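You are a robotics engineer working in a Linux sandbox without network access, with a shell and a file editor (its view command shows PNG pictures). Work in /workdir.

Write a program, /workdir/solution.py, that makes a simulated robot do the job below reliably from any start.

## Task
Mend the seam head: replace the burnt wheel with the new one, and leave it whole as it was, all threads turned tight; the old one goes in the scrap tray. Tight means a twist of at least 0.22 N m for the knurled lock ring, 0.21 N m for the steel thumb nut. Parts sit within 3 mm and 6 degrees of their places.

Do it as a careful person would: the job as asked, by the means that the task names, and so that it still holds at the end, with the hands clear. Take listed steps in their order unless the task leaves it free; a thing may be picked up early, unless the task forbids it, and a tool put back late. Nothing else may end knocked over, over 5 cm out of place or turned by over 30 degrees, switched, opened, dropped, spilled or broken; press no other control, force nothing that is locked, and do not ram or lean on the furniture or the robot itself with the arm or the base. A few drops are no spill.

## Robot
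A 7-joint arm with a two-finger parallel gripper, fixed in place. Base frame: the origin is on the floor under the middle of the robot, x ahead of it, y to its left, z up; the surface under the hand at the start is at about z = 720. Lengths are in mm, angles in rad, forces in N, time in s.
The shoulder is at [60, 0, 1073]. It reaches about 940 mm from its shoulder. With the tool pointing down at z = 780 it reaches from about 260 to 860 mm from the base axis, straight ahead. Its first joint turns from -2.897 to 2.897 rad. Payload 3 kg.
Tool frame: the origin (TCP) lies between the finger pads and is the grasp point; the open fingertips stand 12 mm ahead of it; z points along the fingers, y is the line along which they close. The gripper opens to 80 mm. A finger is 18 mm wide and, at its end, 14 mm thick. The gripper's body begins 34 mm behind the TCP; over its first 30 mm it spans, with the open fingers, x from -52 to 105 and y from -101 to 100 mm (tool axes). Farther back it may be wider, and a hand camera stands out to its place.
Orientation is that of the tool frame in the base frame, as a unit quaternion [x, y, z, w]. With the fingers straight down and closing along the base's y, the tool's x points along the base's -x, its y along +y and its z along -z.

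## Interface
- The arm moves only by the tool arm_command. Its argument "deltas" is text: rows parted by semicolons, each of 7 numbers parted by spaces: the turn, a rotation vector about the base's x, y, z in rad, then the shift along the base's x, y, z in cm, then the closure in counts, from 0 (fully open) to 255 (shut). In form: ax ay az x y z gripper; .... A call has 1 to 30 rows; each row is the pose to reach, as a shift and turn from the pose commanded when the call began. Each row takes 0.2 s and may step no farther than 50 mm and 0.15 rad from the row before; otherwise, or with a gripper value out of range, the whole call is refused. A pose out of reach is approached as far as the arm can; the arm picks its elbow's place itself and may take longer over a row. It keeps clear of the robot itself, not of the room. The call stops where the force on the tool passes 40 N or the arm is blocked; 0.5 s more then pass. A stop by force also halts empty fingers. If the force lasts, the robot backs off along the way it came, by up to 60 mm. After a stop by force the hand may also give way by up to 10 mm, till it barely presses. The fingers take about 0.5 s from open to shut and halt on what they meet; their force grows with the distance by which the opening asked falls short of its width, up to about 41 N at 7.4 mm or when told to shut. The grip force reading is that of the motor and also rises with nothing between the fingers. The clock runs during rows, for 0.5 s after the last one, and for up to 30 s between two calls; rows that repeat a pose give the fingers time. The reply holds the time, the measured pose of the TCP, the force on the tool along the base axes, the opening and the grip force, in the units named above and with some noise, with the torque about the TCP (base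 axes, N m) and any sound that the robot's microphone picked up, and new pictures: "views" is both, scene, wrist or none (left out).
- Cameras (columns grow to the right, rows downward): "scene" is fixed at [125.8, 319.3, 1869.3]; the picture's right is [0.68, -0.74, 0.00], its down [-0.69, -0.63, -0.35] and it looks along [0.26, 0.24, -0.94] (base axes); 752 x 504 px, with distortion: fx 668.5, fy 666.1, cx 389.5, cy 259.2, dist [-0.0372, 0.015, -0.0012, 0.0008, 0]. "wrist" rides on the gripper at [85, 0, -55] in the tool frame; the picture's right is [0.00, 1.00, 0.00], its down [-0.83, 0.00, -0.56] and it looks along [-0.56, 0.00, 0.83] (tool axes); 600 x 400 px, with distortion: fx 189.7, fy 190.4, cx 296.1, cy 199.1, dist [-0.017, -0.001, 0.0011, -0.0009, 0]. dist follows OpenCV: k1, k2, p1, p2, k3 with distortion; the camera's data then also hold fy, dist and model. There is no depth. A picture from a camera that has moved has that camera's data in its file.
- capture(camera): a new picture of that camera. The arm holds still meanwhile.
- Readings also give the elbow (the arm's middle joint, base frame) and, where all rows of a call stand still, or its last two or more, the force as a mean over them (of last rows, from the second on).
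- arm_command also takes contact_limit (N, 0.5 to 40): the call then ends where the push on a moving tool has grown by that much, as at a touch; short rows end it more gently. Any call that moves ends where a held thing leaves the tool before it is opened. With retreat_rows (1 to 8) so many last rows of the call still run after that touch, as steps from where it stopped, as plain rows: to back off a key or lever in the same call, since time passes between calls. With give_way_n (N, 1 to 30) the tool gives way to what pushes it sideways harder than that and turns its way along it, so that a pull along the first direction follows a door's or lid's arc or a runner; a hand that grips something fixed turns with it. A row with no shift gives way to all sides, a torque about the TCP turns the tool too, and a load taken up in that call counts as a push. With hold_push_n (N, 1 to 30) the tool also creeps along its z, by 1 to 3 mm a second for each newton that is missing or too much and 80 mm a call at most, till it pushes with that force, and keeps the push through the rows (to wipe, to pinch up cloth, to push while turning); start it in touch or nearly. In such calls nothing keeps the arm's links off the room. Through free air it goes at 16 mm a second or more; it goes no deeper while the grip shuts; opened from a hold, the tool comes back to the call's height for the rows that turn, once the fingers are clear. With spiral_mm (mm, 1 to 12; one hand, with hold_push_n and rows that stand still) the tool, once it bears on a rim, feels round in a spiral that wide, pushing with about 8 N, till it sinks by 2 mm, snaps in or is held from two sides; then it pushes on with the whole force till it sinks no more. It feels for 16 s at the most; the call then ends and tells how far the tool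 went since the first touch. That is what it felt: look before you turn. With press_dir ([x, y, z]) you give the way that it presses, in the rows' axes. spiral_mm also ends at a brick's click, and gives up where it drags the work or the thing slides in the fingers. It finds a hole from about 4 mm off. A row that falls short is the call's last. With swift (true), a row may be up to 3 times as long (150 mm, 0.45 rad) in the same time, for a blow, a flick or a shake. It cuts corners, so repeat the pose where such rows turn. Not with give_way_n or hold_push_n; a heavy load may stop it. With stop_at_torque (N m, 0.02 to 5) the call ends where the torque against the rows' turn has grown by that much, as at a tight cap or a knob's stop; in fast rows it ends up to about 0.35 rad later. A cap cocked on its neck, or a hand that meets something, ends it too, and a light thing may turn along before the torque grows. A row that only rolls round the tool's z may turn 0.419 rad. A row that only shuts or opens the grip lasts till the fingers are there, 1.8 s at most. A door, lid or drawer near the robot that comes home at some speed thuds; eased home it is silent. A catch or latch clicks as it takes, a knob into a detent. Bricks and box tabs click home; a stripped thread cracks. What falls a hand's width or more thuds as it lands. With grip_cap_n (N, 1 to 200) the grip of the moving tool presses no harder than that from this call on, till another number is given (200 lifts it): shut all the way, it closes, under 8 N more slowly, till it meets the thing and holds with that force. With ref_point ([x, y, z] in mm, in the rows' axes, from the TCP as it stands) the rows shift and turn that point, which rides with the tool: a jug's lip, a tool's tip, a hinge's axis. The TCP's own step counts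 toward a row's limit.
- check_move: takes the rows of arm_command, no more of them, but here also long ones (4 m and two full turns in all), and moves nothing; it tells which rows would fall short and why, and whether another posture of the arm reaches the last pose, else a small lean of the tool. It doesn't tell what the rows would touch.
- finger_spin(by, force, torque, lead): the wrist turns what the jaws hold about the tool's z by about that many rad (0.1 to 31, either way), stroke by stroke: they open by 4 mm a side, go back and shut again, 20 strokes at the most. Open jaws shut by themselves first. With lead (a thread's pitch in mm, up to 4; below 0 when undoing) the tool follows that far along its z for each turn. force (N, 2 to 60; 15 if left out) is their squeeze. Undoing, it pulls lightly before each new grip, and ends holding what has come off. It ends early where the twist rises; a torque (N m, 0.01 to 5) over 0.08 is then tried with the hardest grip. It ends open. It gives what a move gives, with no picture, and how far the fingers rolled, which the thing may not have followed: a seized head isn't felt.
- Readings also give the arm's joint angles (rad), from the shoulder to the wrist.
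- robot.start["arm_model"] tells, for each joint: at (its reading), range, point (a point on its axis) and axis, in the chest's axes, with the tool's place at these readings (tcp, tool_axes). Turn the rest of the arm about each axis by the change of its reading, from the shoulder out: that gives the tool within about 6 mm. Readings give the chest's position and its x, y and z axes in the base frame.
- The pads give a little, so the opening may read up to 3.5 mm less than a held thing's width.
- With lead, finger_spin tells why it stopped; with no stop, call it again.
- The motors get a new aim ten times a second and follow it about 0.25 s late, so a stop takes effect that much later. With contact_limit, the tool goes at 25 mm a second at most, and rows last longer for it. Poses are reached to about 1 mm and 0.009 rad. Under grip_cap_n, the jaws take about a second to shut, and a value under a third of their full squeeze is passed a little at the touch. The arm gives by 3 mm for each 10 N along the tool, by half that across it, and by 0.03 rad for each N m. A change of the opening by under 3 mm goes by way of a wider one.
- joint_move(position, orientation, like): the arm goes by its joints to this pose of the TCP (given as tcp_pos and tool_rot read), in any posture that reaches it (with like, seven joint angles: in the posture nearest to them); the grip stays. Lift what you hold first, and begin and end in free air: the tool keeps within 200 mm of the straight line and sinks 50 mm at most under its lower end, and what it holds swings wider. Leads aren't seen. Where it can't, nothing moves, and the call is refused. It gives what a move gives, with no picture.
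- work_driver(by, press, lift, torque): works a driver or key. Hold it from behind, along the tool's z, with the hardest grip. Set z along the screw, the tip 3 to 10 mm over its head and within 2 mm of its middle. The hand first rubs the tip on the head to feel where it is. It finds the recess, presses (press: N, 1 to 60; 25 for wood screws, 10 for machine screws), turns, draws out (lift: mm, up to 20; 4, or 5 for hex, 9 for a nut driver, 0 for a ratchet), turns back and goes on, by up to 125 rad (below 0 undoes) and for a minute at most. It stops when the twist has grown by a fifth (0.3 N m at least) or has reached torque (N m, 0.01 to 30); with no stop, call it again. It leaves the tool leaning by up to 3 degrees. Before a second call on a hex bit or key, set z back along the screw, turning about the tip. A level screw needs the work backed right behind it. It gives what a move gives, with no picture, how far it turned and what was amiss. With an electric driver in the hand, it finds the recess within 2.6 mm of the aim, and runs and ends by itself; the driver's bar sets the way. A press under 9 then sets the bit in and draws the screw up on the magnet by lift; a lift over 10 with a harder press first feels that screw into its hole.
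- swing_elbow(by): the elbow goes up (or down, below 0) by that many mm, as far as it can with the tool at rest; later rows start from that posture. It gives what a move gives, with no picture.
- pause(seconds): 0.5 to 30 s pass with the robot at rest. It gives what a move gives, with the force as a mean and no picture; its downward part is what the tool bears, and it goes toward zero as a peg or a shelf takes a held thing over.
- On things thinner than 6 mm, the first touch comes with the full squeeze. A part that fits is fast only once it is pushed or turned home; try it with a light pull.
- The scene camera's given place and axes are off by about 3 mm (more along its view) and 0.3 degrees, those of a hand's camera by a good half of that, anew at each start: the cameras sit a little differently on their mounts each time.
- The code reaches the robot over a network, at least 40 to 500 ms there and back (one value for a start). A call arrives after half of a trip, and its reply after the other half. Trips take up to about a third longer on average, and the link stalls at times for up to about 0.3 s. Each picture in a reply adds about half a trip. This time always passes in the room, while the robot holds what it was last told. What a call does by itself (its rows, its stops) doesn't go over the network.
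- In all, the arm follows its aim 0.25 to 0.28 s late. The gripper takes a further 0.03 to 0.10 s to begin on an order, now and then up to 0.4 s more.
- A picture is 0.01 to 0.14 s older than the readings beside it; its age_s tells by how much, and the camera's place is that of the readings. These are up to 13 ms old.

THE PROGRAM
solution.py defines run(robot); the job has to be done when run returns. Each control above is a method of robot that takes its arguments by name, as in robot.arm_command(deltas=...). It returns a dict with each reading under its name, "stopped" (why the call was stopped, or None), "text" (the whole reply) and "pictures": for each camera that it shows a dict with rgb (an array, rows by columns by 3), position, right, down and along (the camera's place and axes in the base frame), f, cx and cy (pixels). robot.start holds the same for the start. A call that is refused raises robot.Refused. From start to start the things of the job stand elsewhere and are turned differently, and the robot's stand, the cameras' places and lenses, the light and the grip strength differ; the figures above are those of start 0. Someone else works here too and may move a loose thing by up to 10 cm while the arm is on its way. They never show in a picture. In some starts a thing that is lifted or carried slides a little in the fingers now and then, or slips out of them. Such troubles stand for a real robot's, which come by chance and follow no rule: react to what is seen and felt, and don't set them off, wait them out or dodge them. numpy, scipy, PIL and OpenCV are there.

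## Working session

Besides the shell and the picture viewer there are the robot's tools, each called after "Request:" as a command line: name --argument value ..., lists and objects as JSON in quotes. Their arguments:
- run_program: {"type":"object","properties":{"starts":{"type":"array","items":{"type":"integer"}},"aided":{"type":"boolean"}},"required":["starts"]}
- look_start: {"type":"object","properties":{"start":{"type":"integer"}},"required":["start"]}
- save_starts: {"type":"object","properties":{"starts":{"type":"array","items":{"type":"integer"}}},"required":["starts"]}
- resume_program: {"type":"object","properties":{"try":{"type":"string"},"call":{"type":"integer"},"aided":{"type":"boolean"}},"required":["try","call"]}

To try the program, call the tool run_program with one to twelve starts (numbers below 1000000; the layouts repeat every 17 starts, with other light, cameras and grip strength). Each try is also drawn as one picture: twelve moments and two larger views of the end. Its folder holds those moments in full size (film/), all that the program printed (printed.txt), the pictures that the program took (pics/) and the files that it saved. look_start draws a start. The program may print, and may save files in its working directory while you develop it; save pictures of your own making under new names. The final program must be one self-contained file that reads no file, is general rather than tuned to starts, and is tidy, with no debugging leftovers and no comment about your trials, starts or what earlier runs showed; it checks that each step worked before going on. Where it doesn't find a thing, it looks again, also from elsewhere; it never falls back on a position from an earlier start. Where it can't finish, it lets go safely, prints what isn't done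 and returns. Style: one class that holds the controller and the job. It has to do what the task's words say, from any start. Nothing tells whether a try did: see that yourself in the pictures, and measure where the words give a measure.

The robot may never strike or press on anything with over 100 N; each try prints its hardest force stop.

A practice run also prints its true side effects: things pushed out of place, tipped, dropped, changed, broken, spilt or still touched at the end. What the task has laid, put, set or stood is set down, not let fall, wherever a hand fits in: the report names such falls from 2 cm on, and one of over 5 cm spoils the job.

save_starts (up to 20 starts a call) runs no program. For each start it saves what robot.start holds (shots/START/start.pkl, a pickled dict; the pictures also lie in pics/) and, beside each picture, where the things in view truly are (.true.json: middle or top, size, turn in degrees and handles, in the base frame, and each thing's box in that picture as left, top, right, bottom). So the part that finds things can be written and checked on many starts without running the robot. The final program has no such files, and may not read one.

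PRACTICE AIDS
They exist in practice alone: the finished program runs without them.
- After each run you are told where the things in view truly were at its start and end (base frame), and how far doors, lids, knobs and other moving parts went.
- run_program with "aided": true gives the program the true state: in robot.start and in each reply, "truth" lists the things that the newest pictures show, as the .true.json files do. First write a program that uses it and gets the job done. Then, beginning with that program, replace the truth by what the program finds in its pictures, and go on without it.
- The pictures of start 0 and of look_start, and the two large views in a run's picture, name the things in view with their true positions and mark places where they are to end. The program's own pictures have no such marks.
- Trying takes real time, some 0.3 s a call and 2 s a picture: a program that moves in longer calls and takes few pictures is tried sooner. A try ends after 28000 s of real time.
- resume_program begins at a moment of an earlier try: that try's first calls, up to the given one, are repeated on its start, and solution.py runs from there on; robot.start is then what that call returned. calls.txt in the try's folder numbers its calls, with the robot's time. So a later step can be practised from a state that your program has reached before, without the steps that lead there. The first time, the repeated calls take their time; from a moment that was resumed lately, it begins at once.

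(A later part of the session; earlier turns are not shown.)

```bash
cd /workdir && grep -nE "=====|!!!" runs/025_start17/log.txt | head -12; n=$(grep -n "slipped out" runs/025_start17/log.txt | head -1 | cut -d: -f1); sed -n "$((n-14)),$((n+50))p" runs/025_start17/log.txt | sed 's/  */ /g; s/\[ /[/g; s/, /,/g' | cut -c1-220
```

```text
24:===== right thumb nut park call 16 t 21.7 21:24:32
65:===== left thumb nut park call 57 t 143.1 21:26:03
105:===== bearing bridge park call 95 t 252.7 21:27:54
128:===== water swivel park call 114 t 283.2 21:28:26
151:===== knurled lock ring park call 133 t 314.9 21:28:46
216:!!! Trying again: the knurled lock ring slipped out.
270:!!! Trying again: the knurled lock ring was not between the fingers.
308:!!! Trying again: the knurled lock ring was not between the fingers.
347:!!! Trying again: the knurled lock ring was not between the fingers.
385:!!! Trying again: the knurled lock ring was not between the fingers.
424:!!! Trying again: the knurled lock ring was not between the fingers.
462:!!! Trying again: the knurled lock ring was not between the fingers.
185 437.7 take_off/unscrew/wind [564.2 565.2 851.1 201.9 0.3] e [-0. 0.1 -0.1 -0.7 0.3] F [2.3,-5.0,-0.6] Tz -0.06 w 40.2 41.3
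186 442.5 take_off/unscrew/regrip [566.3 567.4 851.7 66. 0.1] e [0.7 1.7 0.7 -0.9 0.1] F [5.2,-1.3,-0.1] Tz 0.0 w 40.2 40.3
187 445.1 take_off/unscrew/wind [563.8 564.8 852.1 201.9 0.4] e [-0.1 -0.2 -0.2 -0.7 0.4] F [-0.6,-8.1,0.6] Tz -0.08 w 40.2 41.1
188 449.2 take_off/unscrew/regrip [566.1 567.2 850.4 66.2 0.1] e [0.5 1.5 -1.1 -0.7 0.1] F [4.6,-0.5,0.7] Tz 0.07 w 40.2 40.7
189 451.6 take_off/unscrew/wind [564.3 565.2 850.9 201.9 0.3] e [0.1 0.3 -0.1 -0.7 0.3] F [3.0,-4.8,0.3] Tz 0.0 w 40.2 40.5
190 456.2 take_off/unscrew/regrip [566.3 567.4 851.1 66. 0. ] e [0.7 1.7 -0.9 -0.9 0. ] F [4.9,0.4,-0.4] Tz 0.04 w 40.2 41.5
191 458.7 take_off/unscrew/wind [564. 565.3 851.5 202. 0.2] e [0. 0.3 0.3 -0.6 0.2] F [1.5,-6.0,1.7] Tz -0.01 w 40.2 41.1
192 460.5 take_off/unscrew/comes_off [563.6 565.3 853.1 201.8 0.1] e [-0.4 0.3 -6.1 -0.9 0.1] F [0.9,-0.9,-1.8] Tz -0.01 w 40.2 40.8 stopped in row 5: the force on the tool ch
193 461.6 ff/unscrew/comes_off/lower [564.4 564.9 851.7 202.7 0.1] e [0.4 -0.1 0.5 0.1 0.1] F [1.2,0.2,-0.6] Tz 0.0 w 40.2 41.3
194 463.1 off/unscrew/comes_off/jaws [564.4 564.9 851.7 202.6 0.1] e [0.4 -0.1 0.5 -0. 0.1] F [0.5,-0.3,0.1] Tz -0.05 w 54.5 0.0
195 467.3 take_off/unscrew/regrip [565.7 566.1 853.8 67.7 -0.2] e [0.1 0.3 1.6 0.1 -0.2] F [0.6,0.0,0.8] Tz 0.01 w 40.1 41.0
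196 469.9 take_off/unscrew/wind [564.9 565.1 853.7 202.6 -0. ] e [-0.4 -0.6 -0.1 -0. -0. ] F [-0.2,-0.6,-0.8] Tz -0.03 w 40.1 41.0
197 471.9 take_off/unscrew/comes_off [565.4 565.7 860.9 202.7 -0.1] e [0.1 0. -0.9 0.1 -0.1] F [0.0,-0.5,-1.8] Tz -0.05 w 40.1 41.0
198 474.6 take_off/lift [565.7 565.7 883.7 202.7 0. ] e [0.4 0. -25.9 0.1 0. ] F [4.7,1.7,-0.5] Tz 0.07 w 11.7 41.0 stopped in row 9: the force on the tool ch
!!! Trying again: the knurled lock ring slipped out.
199 476.8 jaws [565.7 565.7 883.7 202.7 0. ] e [0. 0. 0. 0. 0.] F [-0.9,-0.3,-0.6] Tz -0.03 w 53.8 0.0
200 478.2 recover/rise [565.1 565.5 942. 202.7 0. ] e [-0.6 -0.2 0.8 0. 0. ] F [-0.4,-0.4,-0.6] Tz -0.02 w 53.8 0.0
201 479.4 recover/jaws [565. 565.8 942.5 202.7 0. ] e [-0.7 0.1 1.3 0. 0. ] F [0.1,-0.1,0.0] Tz -0.01 w 80.0 0.0
203 485.0 recover/find_on_pin/travel [564.4 565.1 943.1 45. -0.2] e [-0.4 -0.2 1.9 -0.1 -0.2] F [-0.2,-0.5,0.3] Tz 0.02 w 80.0 0.1 q [0.73,0.812,0.173,1.189,-0.141,1.148,0.12]
 MOVED 204 knurled lock ring [566. 566. 840.] tilt 0 yaw -177.0 from [566. 566. 831.] tcp [564.4 565.1 943.1]
 PIC 12 wrist recover/find_on_pin
 spot [565.44 563.9 824.19 0.79] 0.27
 spot [566.44 566.9 826.44 0.79] 0.28
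 spot [566.44 566.9 828.69 0.79] 0.43
 spot [566.44 565.9 830.94 0.79] 0.44
 spot [565.44 565.9 833.19 0.79] 0.45
206 487.3 find_lying/lookouts/travel [526.1 520.4 1015.1 48.1 0.1] e [-0.5 -1.4 3.9 -0.1 0.1] F [-0.2,0.0,-0.4] Tz -0.01 w 80.0 0.1 q [0.675,0.524,0.208,1.485,-0.113,1.147,0.065]
 PIC 13 wrist ecover/find_lying/lookouts
 spot [558.94 374.36 721.19 0.79] 0.35
 spot [581.94 589.4 734.19 0.79] 0.33
 PLACES [433.84 454.76 721.19 0.79] [871.84 883.76 721.19 0.79] [901.84 853.76 721.19 0.79] [558.94 374.36 721.19 0.79]
209 490.2 d_lying/close_views/travel [432.2 452.8 943.5 50.6 -0.2] e [-1.6 -2. 2.3 -0. -0.2] F [-1.1,0.2,-0.3] Tz -0.01 w 80.0 0.2 q [0.651,0.274,0.241,2.066,-0.093,0.806,0.065]
210 491.9 d_lying/close_views/travel [434.1 452.6 795.3 50.6 -0.1] e [0.3 -2.2 4.1 -0. -0.1] F [-1.1,-0.4,0.3] Tz 0.04 w 80.0 0.1 q [0.691,0.574,0.18,2.061,-0.199,0.522,0.134]
 PIC 14 wrist ver/find_lying/close_views
212 494.4 ng/close_views/travel/rise [431.1 452.9 941.2 50.6 -0.1] e [-2.7 -1.9 0. -0. -0.1] F [-0.3,-0.3,0.2] Tz 0.0 w 80.0 0.2 q [0.639,0.278,0.255,2.068,-0.098,0.805,0.07]
214 498.2 d_lying/close_views/travel [433.6 455. 943.8 140.8 0.2] e [-0.2 0.2 2.6 0.3 0.2] F [-0.8,0.6,-0.6] Tz -0.04 w 80.0 0.0 q [0.433,0.305,0.468,2.053,-0.19,0.822,-1.445]
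215 499.9 d_lying/close_views/travel [436.3 454.8 790.8 140.7 0.1] e [2.5 0. -0.4 0.2 0.1] F [-0.2,0.0,0.1] Tz -0.02 w 80.0 0.0 q [0.545,0.613,0.321,2.039,-0.363,0.543,-1.33]
 PIC 15 wrist ver/find_lying/close_views
 LYING knurled lock ring [433.84 454.76 721.19 0.79] 0.19 [426.84 436.76 742.23] [0.94 -0.29 0.2 ] tilt 78 
217 504.6 ng/close_views/travel/rise [434.3 454.3 945.5 140.6 0.1] e [0.5 -0.5 4.3 0. 0.1] F [-0.2,-0.2,-0.5] Tz -0.02 w 80.0 0.0 q [0.436,0.302,0.463,2.053,-0.185,0.824,-1.447]
 not in reach [871.84 883.76 881.19 0.83 0. ]
219 506.5 /close_views/travel/unwind [457.2 456.4 1091.5 140.6 0.1] e [-1.8 -2.6 0.3 0. 0.1] F [1.3,-0.9,-0.4] Tz 0.01 w 80.0 0.1 q [0.398,0.176,0.49,1.813,-0.093,1.171,-1.538]
 not in reach [871.84 883.76 881.19 0.83 0. ]
 not in reach [871.84 883.76 941.19 2.4 0. ]
 not in reach [901.84 853.76 881.19 0.79 0. ]
 not in reach [901.84 853.76 941.19 2.36 0. ]
 PIC 16 scene ecover/find_lying/lookouts
227 511.6 find_lying/lookouts/travel [483.6 473.7 1013.4 138.2 -0.1] e [-2.3 -2.6 2.2 -0. -0.1] F [-0.9,0.4,1.1] Tz 0.01 w 80.0 0.0 q [0.806,0.314,0.037,1.799,-0.01,1.028,-1.566]
 PIC 17 wrist ecover/find_lying/lookouts
 spot [405.94 507.86 721.19 0.79] 0.36
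 spot [564.94 598.4 734.19 0.79] 0.32
 PLACES [520.84 694.76 721.19 0.79] [556.84 715.76 721.19 0.79] [244.84 238.76 721.19 0.79] [405.94 507.86 721.19 0.79]
 not in reach [520.84 694.76 881.19 0.99 0. ]
 not in reach [520.84 694.76 941.19 2.56 0. ]
 not in reach [556.84 715.76 911.19 0.96 0. ]
 not in reach [556.84 715.76 911.19 2.53 0. ]
234 517.5 d_lying/close_views/travel [243. 236.9 940.9 52. -0.2] e [-1.8 -1.9 -0.3 -0.3 -0.2] F [-0.9,-0.4,1.5] Tz 0.02 w 80.0 0.0 q [0.817,-0.579,0.12,3.002,0.106,0.717,-0.07]
 PIC 18 wrist ver/find_lying/close_views
237 521.8 d_lying/close_views/travel [244.7 238.2 942.2 142.6 0.2] e [-0.1 -0.6 1. 0.3 0.2] F [0.4,-0.8,-0.5] Tz -0.01 w 80.0 0.1 q [1.077,-0.578,-0.206,2.988,-0.173,0.735,-1.456]
 PIC 19 wrist ver/find_lying/close_views
 LYING knurled lock ring [244.84 238.76 721.19 0.79] 0.46 [243.34 240.76 751.19] [0.69 0.72 0.04] tilt 88 
241 526.4 recover/take_tipped/travel [246.6 243. 941.6 142.8 0.2] e [0.1 -1.1 0.4 0.2 0.2] F [0.4,0.2,0.4] Tz -0.01 w 80.0 0.0 q [1.084,-0.555,-0.206,2.974,-0.168,0.724,-1.457]
242 528.6 recover/take_tipped/travel [247.2 244.6 941. 142.6 50.1] e [0.7 0.5 -0.2 -0. 0.1] F [-0.6,-0.2,0.2] Tz -0.02 w 80.0 0.0 q [0.89,-0.297,0.443,2.817,-0.759,1.122,-0.667]
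243 532.1 recover/take_tipped/travel [247. 243.8 941.4 46.7 49.8] e [0.5 -0.3 0.2 0.2 -0.2] F [0.1,-0.3,0.3] Tz 0.01 w 80.0 0.2 q [0.62,0.054,0.258,2.395,0.051,1.564,0.052]
244 533.7 recover/take_tipped/travel [247.7 243. 801. 46.9 50.2] e [1.2 -1.1 0.9 0.4 0.2] F [-0.5,0.6,-0.2] Tz 0.01 w 80.0 0.0 q [0.677,0.405,0.19,2.389,-0.01,1.229,0.084]
```

```bash
cd /workdir && for r in 025_start25 025_start26; do n=$(grep -n "slipped out" runs/$r/log.txt | tail -1 | cut -d: -f1); sed -n "$((n-8)),\$p" runs/$r/log.txt | grep -vE "travel|PIC|spot" | sed 's/  */ /g; s/\[ /[/g; s/, /,/g' | cut -c1-260 | head -50; echo; done
```

```text
78 215.4 take_off/unscrew/regrip [649.9 85. 903.1 -68.1 0. ] e [-0.1 -0. 0.3 -0.3 0. ] F [0.7,1.0,0.0] Tz -0.01 w 27.8 35.1
79 218.7 take_off/unscrew/wind [650.1 85.1 904. 157. -0. ] e [0.1 -0. 0.1 -0.2 -0. ] F [-0.1,-0.1,0.2] Tz 0.01 w 27.8 35.2
80 223.3 take_off/unscrew/regrip [650.1 85.1 904. -68.4 0.1] e [0.1 0.1 0.4 -0.4 0.1] F [-0.9,-1.0,-1.1] Tz -0.02 w 27.4 35.0
81 226.5 take_off/unscrew/wind [650.1 85.4 904.5 157. -0. ] e [0.1 0.5 0.2 -0.2 -0. ] F [-0.3,-0.3,0.2] Tz -0.01 w 27.1 34.6
82 228.6 take_off/unscrew/comes_off [649.8 85.1 912.2 156.8 -0. ] e [-0.2 0.2 -0.1 -0.4 -0. ] F [0.3,0.3,-1.4] Tz 0.0 w 27.1 34.5
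83 229.6 take_off/lift [649.7 85.4 915.4 156.8 -0. ] e [-0.3 0.5 0.1 -0.4 -0. ] F [0.9,0.4,-1.5] Tz -0.01 w 27.1 35.3
 MOVED 86 steel thumb nut [580. 4. 729.] tilt 0 yaw -158.0 from [650. 85. 906.] tcp [598.6 83.9 931.1]
!!! Trying again: the left thumb nut slipped out.
87 233.9 jaws [598.7 83.7 931. 135.3 -0. ] e [0.1 -0.2 -0.1 0. 0. ] F [-1.2,0.2,0.8] Tz 0.02 w 42.6 0.0
88 235.0 recover/rise [599.8 83.1 938.9 135.3 -0. ] e [1.2 -0.8 -1.2 0. 0. ] F [-0.5,0.1,0.0] Tz 0.01 w 42.6 0.0
89 236.2 recover/jaws [599.8 83.4 938.9 135.3 -0. ] e [1.2 -0.5 -1.2 0. 0. ] F [1.2,-0.9,0.2] Tz 0.03 w 80.0 0.1
 PLACES [577.87 4.31 720.08 -0.38] [574.36 7.09 733.08 -0. ] [580.72 2.66 720.08 -0.38] [853.72 209.66 720.08 -0.38] [847.72 143.66 720.08 -0.38]
 LYING left thumb nut [577.87 4.31 720.08 -0.38] 0.83 [579.37 5.31 732.69] [-0.16 -0.24 0.96] tilt 17 err [-0.63 1.31 3.69] yaw -22.0 tilt 0
!!! Stopped: there is no way to grasp the fallen left thumb nut.
!!! Not done: take off the left thumb nut,take off the bearing bridge,take off the water swivel,take off the knurled lock ring,take off the fibre washer,take off the clamp flange,take off the burnt wheel,scrap the burnt wheel,fit the new wheel,fit the clamp fl
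105 259.2 withdraw/rise [578.2 3.7 939.2 90.5 0.2] e [0.3 -0.6 -0.9 0. 0.2] F [0.2,0.6,0.0] Tz 0.05 w 80.0 0.1
106 260.5 withdraw [578.2 3.1 1000.3 90.5 0.2] e [0.3 -1.2 0.2 0. 0.2] F [0.2,0.0,-0.8] Tz 0.02 w 80.0 0.1

 LOCATE water swivel True [540.9 260.91 721.13 -0.01] err [-0.1 -1.09 1.13] yaw -0.3 tilt 0
491 890.1 pick_up/close_on/jaws [542. 258.2 789.5 90.4 0. ] e [1.5 -2.5 2.4 0.7 0. ] F [0.9,-0.7,-0.3] Tz -0.04 w 47.8 0.1
492 893.3 pick_up/close_on/lower [540.3 260.7 737.4 90.4 0. ] e [-0.6 -0.2 0.3 0.7 0. ] F [-0.6,-0.1,0.7] Tz 0.01 w 47.8 0.1
493 895.0 pick_up/close_on/jaws [540.1 260.7 736.9 90.4 0. ] e [-0.8 -0.2 -0.2 0.7 0. ] F [-0.8,-0.7,0.1] Tz 0.01 w 33.6 40.6
 HELD 494 water swivel [-1.7 -0.3 5.2] tilt 0 yaw -90.0
494 895.9 pick_up/lift [540.7 261.3 747.2 90.4 0. ] e [-0.2 0.4 0.1 0.7 0. ] F [0.6,0.4,-0.9] Tz 0.02 w 33.6 41.1
 MOVED 496 water swivel [320. 283. 736.] tilt 109 yaw 24.0 from [541. 263. 742.] tcp [604.4 196.9 881.7]
!!! Trying again: the water swivel slipped out.
497 900.7 jaws [603.5 197.9 882. 90.5 0. ] e [-0.9 1. 0.3 0. 0. ] F [0.0,-0.1,-0.4] Tz 0.03 w 48.2 0.1
498 902.0 recover/rise [603.1 196.7 939.2 90.6 0. ] e [-1.3 -0.2 -1.9 0.2 0. ] F [0.1,0.8,0.3] Tz 0.0 w 48.2 0.1
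499 903.0 recover/jaws [603.1 196.6 939.2 90.6 0. ] e [-1.3 -0.3 -1.9 0.2 0. ] F [-0.2,1.4,0.6] Tz -0.01 w 80.2 0.1
 PLACES [883.44 266.1 721.13 -0. ] [859.44 338.1 721.13 -0. ] [919.44 158.1 721.13 -0. ] [695.59 181.75 721.13 -0. ] [687.53 181.23 734.13 -0.01]
 not in reach [883.44 266.1 881.13 0.31 0. ]
 not in reach [883.44 266.1 941.13 1.88 0. ]
 not in reach [859.44 338.1 881.13 0.4 0. ]
 not in reach [859.44 338.1 941.13 1.97 0. ]
 not in reach [919.44 158.1 881.13 0.18 0. ]
 not in reach [919.44 158.1 911.13 1.75 0. ]
 PLACES [898.44 221.1 721.13 -0. ] [859.44 338.1 721.13 -0. ] [883.44 263.1 721.13 -0. ] [697.09 178.75 721.13 -0. ] [689.53 176.23 734.13 -0.01]
 not in reach [898.44 221.1 881.13 0.26 0. ]
 not in reach [898.44 221.1 941.13 1.83 0. ]
 PLACES [883.44 266.1 721.13 -0. ] [898.44 221.1 721.13 -0. ] [919.44 158.1 721.13 -0. ] [928.09 508.75 721.13 -0. ] [681.53 29.23 734.13 -0.01]
 PLACES [919.44 158.1 721.13 -0. ] [844.44 383.1 721.13 -0. ] [868.44 305.1 721.13 -0. ] [697.09 180.25 721.13 -0. ] [690.53 173.23 734.13 -0.01]
 not in reach [844.44 383.1 881.13 0.45 0. ]
 not in reach [844.44 383.1 941.13 2.03 0. ]
 not in reach [868.44 305.1 881.13 0.36 0. ]
 not in reach [868.44 305.1 941.13 1.93 0. ]
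 PLACES [874.44 290.1 721.13 -0. ] [859.44 332.1 721.13 -0. ] [847.44 371.1 721.13 -0. ] [692.59 180.25 721.13 -0. ] [678.53 178.23 734.13 -0.01]
 not in reach [874.44 290.1 881.13 0.34 0. ]
 not in reach [874.44 290.1 941.13 1.91 0. ]
 not in reach [847.44 371.1 881.13 0.44 0. ]
 not in reach [847.44 371.1 941.13 2.01 0. ]
!!! Stopped: the water swivel is nowhere to be seen.
!!! Not done: fit the water swivel,fit the bearing bridge,fit the left thumb nut,fit the right thumb nut
539 925.0 withdraw [415.7 128.2 1070.4 19.9 -0.1] e [-0.7 -0.8 -0.7 0. -0.1] F [1.1,0.1,-0.5] Tz -0.02 w 80.2 0.0
```

```bash
cd /workdir && grep -E "PIC" runs/025_start25/log.txt | tail -5; grep PIC runs/025_start26/log.txt | tail -12; cat mont.py; python - <<'E'
import cv2,numpy as np
a=cv2.imread('runs/025_start17/p12.png'); b=cv2.imread('runs/025_start17/p13.png')
c=cv2.resize(a[100:300,150:450],None,fx=4,fy=4,interpolation=cv2.INTER_CUBIC)
cv2.imwrite('pics/a.png',np.vstack([np.hstack([a,b]),c]))
E
```

```text
   PIC 8 wrist park
   PIC 9 wrist recover/find_on_pin
   PIC 10 wrist ecover/find_lying/lookouts
   PIC 11 wrist ver/find_lying/close_views
   PIC 12 wrist ver/find_lying/close_views
   PIC 33 wrist pick_up
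   PIC 34 wrist recover/find_on_pin
   PIC 35 wrist ecover/find_lying/lookouts
   PIC 36 scene ecover/find_lying/lookouts
   PIC 37 wrist ecover/find_lying/lookouts
   PIC 38 scene ecover/find_lying/lookouts
   PIC 39 wrist ecover/find_lying/lookouts
   PIC 40 scene ecover/find_lying/lookouts
   PIC 41 wrist ecover/find_lying/lookouts
   PIC 42 scene ecover/find_lying/lookouts
   PIC 43 wrist ecover/find_lying/lookouts
   PIC 44 scene ecover/find_lying/lookouts
import sys,cv2,numpy as np
# usage: mont.py out cols scale [crop x0,y0,x1,y1|-] files...
out,cols,sc,crop=sys.argv[1],int(sys.argv[2]),float(sys.argv[3]),sys.argv[4]
ims=[]
for f in sys.argv[5:]:
    im=cv2.imread(f)
    if crop!='-':
        a,b,c,d=map(int,crop.split(',')); im=im[b:d,a:c]
    im=cv2.resize(im,None,fx=sc,fy=sc,interpolation=cv2.INTER_CUBIC if sc>=1 else cv2.INTER_AREA)
    cv2.putText(im,f.split('/')[-1][:-4],(4,14),0,0.5,(0,255,0),1)
    ims.append(im)
h=max(i.shape[0] for i in ims);w=max(i.shape[1] for i in ims)
ims=[np.pad(i,((0,h-i.shape[0]),(0,w-i.shape[1]),(0,0))) for i in ims]
while len(ims)%cols: ims.append(np.zeros_like(ims[0]))
cv2.imwrite(out,np.vstack([np.hstack(ims[i:i+cols]) for i in range(0,len(ims),cols)]))
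```

View /workdir/pics/a.png

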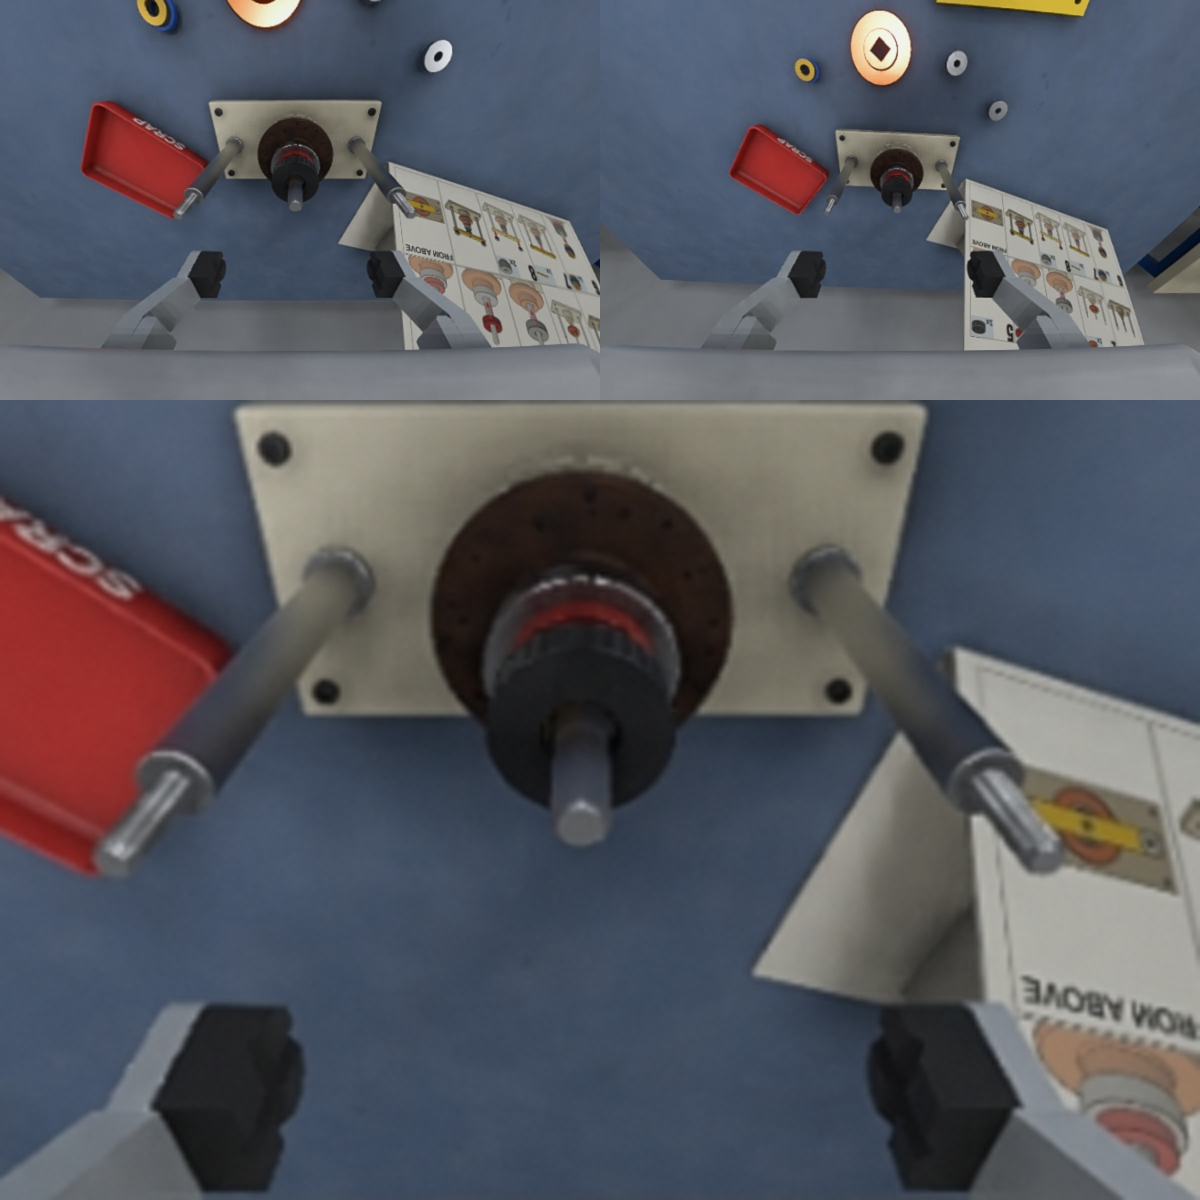

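```bash
cd /workdir && python mont.py pics/a.png 2 1 - runs/025_start26/p35.png runs/025_start26/p36.png runs/025_start26/p37.png runs/025_start26/p44.png runs/025_start25/p11.png runs/025_start25/p12.png; cat dev/t5.py; echo; cat dev/t4.py; echo; cat dev/off.py; cat dev/ed.py
```

```text
exec(open('/workdir/dev/rl.py').read())
import time
for n,k,c,tilt in [(2,5,[439,240,735],152),(7,6,[459,270,729],0),(12,3,[454,313,732],180),(17,5,[438,269,740],134),(22,6,[499,232,734],90),(27,2,[533,67,727],180),(32,5,[459,264,734],90),(39,3,[501,120,736],90),(44,5,[458,387,734],90),(49,2,[458,150,740],90),(54,3,[463,181,736],90),(59,1,[342,287,724],0),(64,0,[457,184,744],90)]:
  T0=reload_pic(f'runs/021_start3/p{n-1:02d}.pkl')[2]+reload_pic(f'runs/021_start3/p{n:02d}.pkl')[2]
  for m in (n,):
    j,pic,T=reload_pic(f'runs/021_start3/p{m:02d}.pkl'); part=j.stack[k]; j.held=None
    if not hasattr(j,'table_tint'): j.table_tint=None
    for o in (0,1,2,3,5,6):
        if o!=k:
            x=[x for x in T0 if x['name'].split()[-2:]==j.stack[o].name.split()[-2:] and norm(np.array(x['centre'])-c)>5]
            if x: j.stack[o].pose=np.array([*x[0]['centre'][:2],j.head[2],0])
    part.astray=True; part.pose=np.append(placed([-190,20,170],j.head),0)
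    t=time.time(); P=j.likely_places(pic,part)
    print(m,part.kind,tilt,[int(norm(p[:2]-c[:2])) for p in P[:5]],f'{time.time()-t:.1f}s')

exec(open('/workdir/dev/rl.py').read())
import time
rng=np.random.default_rng(0); ims=[]
for n,k,c,tilt in [(2,5,[439,240,735],152),(7,6,[459,270,729],0),(12,3,[454,313,732],180),(17,5,[438,269,740],134),(22,6,[499,232,734],90),(27,2,[533,67,727],180),(32,5,[459,264,734],90),(39,3,[501,120,736],90),(44,5,[458,387,734],90),(49,2,[458,150,740],90),(54,3,[463,181,736],90),(59,1,[342,287,724],0),(64,0,[457,184,744],90),(39,5,[501,120,736],-1),(44,3,[458,387,734],-1),(12,5,[454,313,732],-1),(59,2,[342,287,724],-1),(7,5,[411,250,724],-1)]:
    P=[reload_pic(f'runs/021_start3/p{n+i:02d}.pkl') for i in (1,2,3)]; j=P[0][0]; part=j.stack[k]
    near=np.array([*(c[:2]+rng.uniform(-7,7,2)),j.head[2]]); txt=''
    for use in ([0,1,2],):
        t=time.time(); sc,w,ax=j.match_lying([P[i][1] for i in use],part,near)
        txt+=f" | {sc:.2f} err {(w+ax*(part.height/2-part.waist)-c).round(1)} tilt {np.arccos(ax[2])/DEG:.0f} {time.time()-t:.1f}s"
        if len(use)==3:
            pic=P[1][1]; sg=pic['position']-w; ims.append(draw(j,pic,w+contour(part,ax,sg)[:,0],half=42,k=3))
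    print(n,part.kind,tilt,txt)
sheet(ims,6)

import sys; sys.path.insert(0,'/workdir')
import pickle,json,time,numpy as np,cv2
from core import *
np.set_printoptions(suppress=True,precision=2,linewidth=200)
def load(f): return pickle.load(open(f,'rb'))
class Fake:
    def __init__(s,st): s.start=load(f'/workdir/shots/{st}/start.pkl')
def job(st): return SeamHeadRepair(Fake(st))
def pic(j,f,w=80,cam='wrist'):
    d=load(f); j.now=dict(tcp_pos=d['tcp'],tool_rot=d['rot'],gripper_width=d.get('w',w)); j.read_tool(1.5)
    return j.prepare(d['pic'],d.get('cam',cam)),d['truth']
def tr(t,name): return [x for x in t if x['name']==name and 'centre' in x]
s=open('/workdir/core.py').read()
def rep(a,b):
    global s
    assert s.count(a)==1,(s.count(a),a)
    s=s.replace(a,b)
def cut(a,b,new):
    global s
    assert s.count(a)==1,(s.count(a),a)
    i=s.index(a); k=s.index(b,i); s=s[:i]+new+s[k:]
def save(): open('/workdir/core.py','w').write(s)
```

View /workdir/pics/a.png

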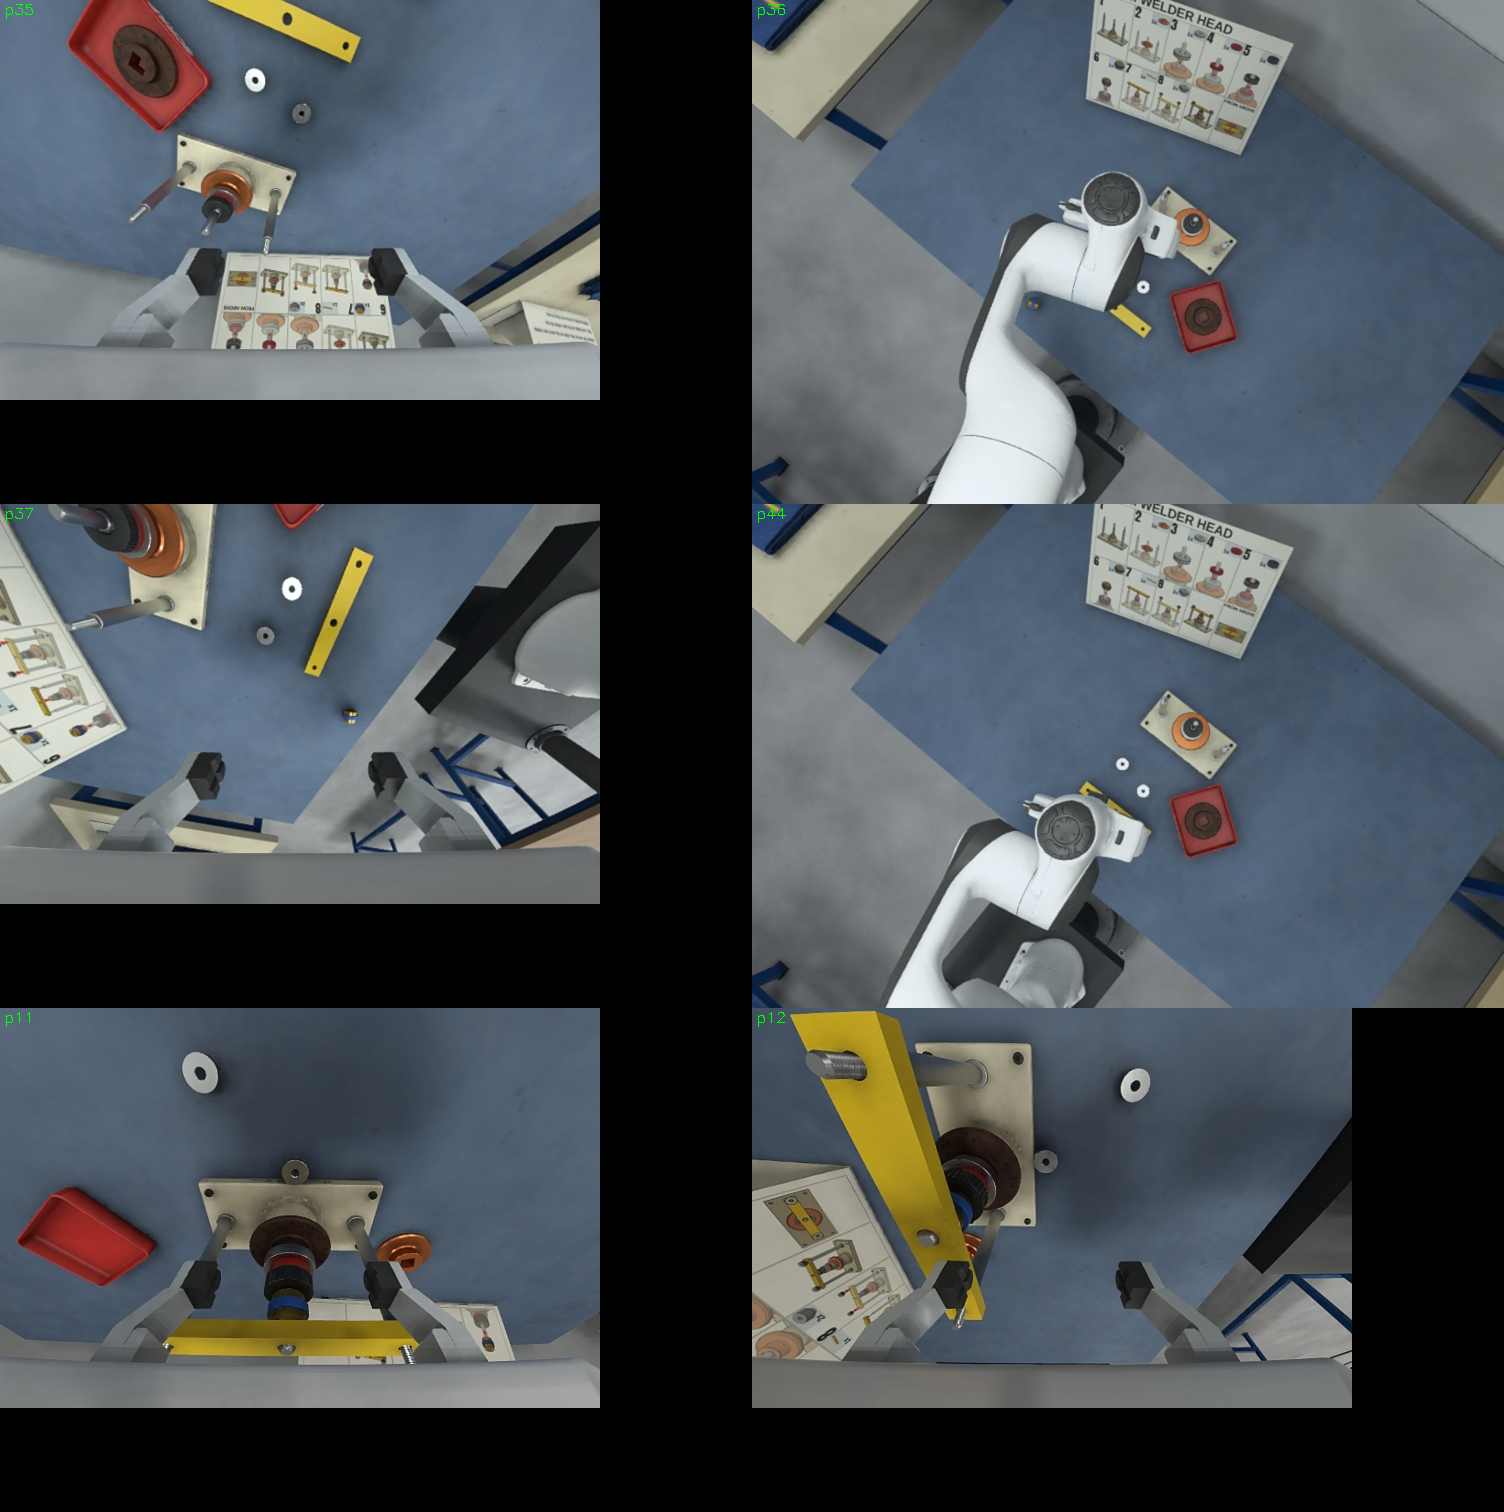

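```bash
cd /workdir && cat dev/rl.py; python - <<'E'
import glob,re
for f in sorted(glob.glob('runs/02[2-9]*/log.txt')):
    L=open(f).read().split('\n'); part=None
    for i,l in enumerate(L):
        if l.startswith('====='): part=l[6:].split(' call')[0]
        if 'PIC' in l and 'find_on_pin' in l:
            sc=[]; k=i+1
            while 'spot' in L[k]: sc.append(L[k].split()[-1]); k+=1
            nxt=next((x for x in L[k:] if re.match(r'\d',x)),'').split()[2:3]
            if 'start17' in f and int(l.split()[1])>25: continue
            print(f[5:-8],l.split()[1],part,sc,nxt)
E
```

```text
import sys,pickle; sys.path.insert(0,'/workdir')
import core; from core import *
class Refused(Exception): pass
np.set_printoptions(suppress=True,precision=2,linewidth=200)
def reload_pic(path):
    d=pickle.load(open(path,'rb'))
    j=SeamHeadRepair.__new__(SeamHeadRepair); j.__dict__.update(d['state'])
    for t in j.things:
        n=j.thing(t.name,t.kind,t.side,colour=t.colour)
        for k,v in n.__dict__.items():
            if k not in ('pose','on_pin','lowest') or not hasattr(t,k): setattr(t,k,v)
    j.now=dict(tcp_pos=d['tcp'],tool_rot=d['rot'],gripper_width=d['w'])
    return j,j.prepare(d['pic'],d['cam']),d['truth']
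def draw(j,pic,pts,centre=None,half=70,k=4):
    px=j.project(pic,pts.reshape(-1,3)); c=(px.mean(0) if centre is None else np.array(centre)).astype(int)
    im=cv2.getRectSubPix(pic['rgb'][:,:,::-1].copy(),(2*half+1,2*half+1),tuple(map(float,c)))
    im=cv2.resize(im,None,fx=k,fy=k,interpolation=cv2.INTER_CUBIC)
    for p in (px-c+half+0.5)*k: cv2.circle(im,(int(p[0]),int(p[1])),1,(0,255,0),-1)
    return im
def sheet(ims,cols,out='/tmp/m.png'):
    ims=list(ims)
    while len(ims)%cols: ims.append(np.zeros_like(ims[0]))
    cv2.imwrite(out,np.vstack([np.hstack(ims[i:i+cols]) for i in range(0,len(ims),cols)]))
022_start0 13 knurled lock ring park ['0.31', '0.25', '0.17', '0.11', '0.06'] ['find_lying/lookouts/travel']
022_start0 20 clamp flange park ['0.14'] ['find_lying/lookouts/travel']
022_start0 24 clamp flange park ['0.12'] ['find_lying/lookouts/travel']
022_start0 30 clamp flange park ['0.15'] ['find_lying/lookouts/travel']
022_start0 34 clamp flange park ['0.14'] ['find_lying/lookouts/travel']
022_start0 38 clamp flange park ['0.14'] ['find_lying/lookouts/travel']
022_start12 22 new wheel fit ['0.24', '0.21', '0.18', '0.14', '0.12'] ['find_lying/lookouts/travel']
022_start12 37 bearing bridge fit ['0.05'] ['ver/search/lookouts/travel']
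022_start6 15 burnt wheel park ['0.75', '0.7', '0.49', '0.35', '0.26'] ['take_off/jaws']
022_start6 37 right thumb nut fit ['0.01', '0.0', '0.0', '0.0', '0.0'] ['find_lying/lookouts/travel']
024_start10 13 knurled lock ring park ['0.35', '0.32', '0.24', '0.17', '0.13'] ['find_lying/lookouts/travel']
024_start10 35 clamp flange fit ['0.19'] ['find_lying/lookouts/travel']
024_start10 40 clamp flange fit ['0.21'] ['find_lying/lookouts/travel']
024_start10 53 bearing bridge fit ['0.08'] ['ver/search/lookouts/travel']
024_start13 12 knurled lock ring park ['0.33', '0.29', '0.23', '0.16', '0.12'] ['find_lying/lookouts/travel']
024_start13 17 knurled lock ring park ['0.33', '0.29', '0.23', '0.15', '0.09'] ['find_lying/lookouts/travel']
024_start14 10 bearing bridge park ['0.09'] ['ver/search/lookouts/travel']
024_start14 23 new wheel fit ['0.2', '0.16', '0.13', '0.11', '0.07'] ['find_lying/lookouts/travel']
025_start17 12 knurled lock ring park ['0.27', '0.28', '0.43', '0.44', '0.45'] ['find_lying/lookouts/travel']
025_start17 20 knurled lock ring park ['0.29', '0.3', '0.41', '0.45', '0.44'] ['find_lying/lookouts/travel']
025_start20 20 new wheel fit ['0.19', '0.15', '0.12', '0.09', '0.06'] ['find_lying/lookouts/travel']
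025_start20 25 new wheel fit ['0.2', '0.16', '0.12', '0.09', '0.07'] ['find_lying/lookouts/travel']
025_start20 43 left thumb nut fit ['0.05', '0.01', '0.0', '0.0', '0.0'] ['find_lying/lookouts/travel']
025_start20 48 left thumb nut fit ['0.06', '0.0', '0.0', '0.0', '0.0'] ['find_lying/lookouts/travel']
025_start20 53 left thumb nut fit ['0.04', '0.0', '0.0', '0.0', '0.0'] ['find_lying/lookouts/travel']
025_start21 34 left thumb nut fit ['0.02', '0.02', '0.05', '0.06', '0.07'] ['find_lying/lookouts/travel']
025_start21 39 left thumb nut fit ['0.05', '0.04', '0.06', '0.07', '0.07'] ['find_lying/lookouts/travel']
025_start21 44 left thumb nut fit ['0.04', '0.03', '0.05', '0.07', '0.07'] ['find_lying/lookouts/travel']
025_start21 49 left thumb nut fit ['0.03', '0.03', '0.07', '0.07', '0.07'] ['find_lying/lookouts/travel']
025_start24 14 clamp flange park ['0.79'] ['take_off/jaws']
025_start25 9 left thumb nut park ['0.07', '0.0', '0.02', '0.01', '0.0'] ['find_lying/lookouts/travel']
025_start26 17 burnt wheel scrap ['0.02', '0.02', '0.02', '0.02', '0.01'] ['find_lying/lookouts/travel']
025_start26 34 water swivel fit ['0.0'] ['find_lying/lookouts/travel']
```

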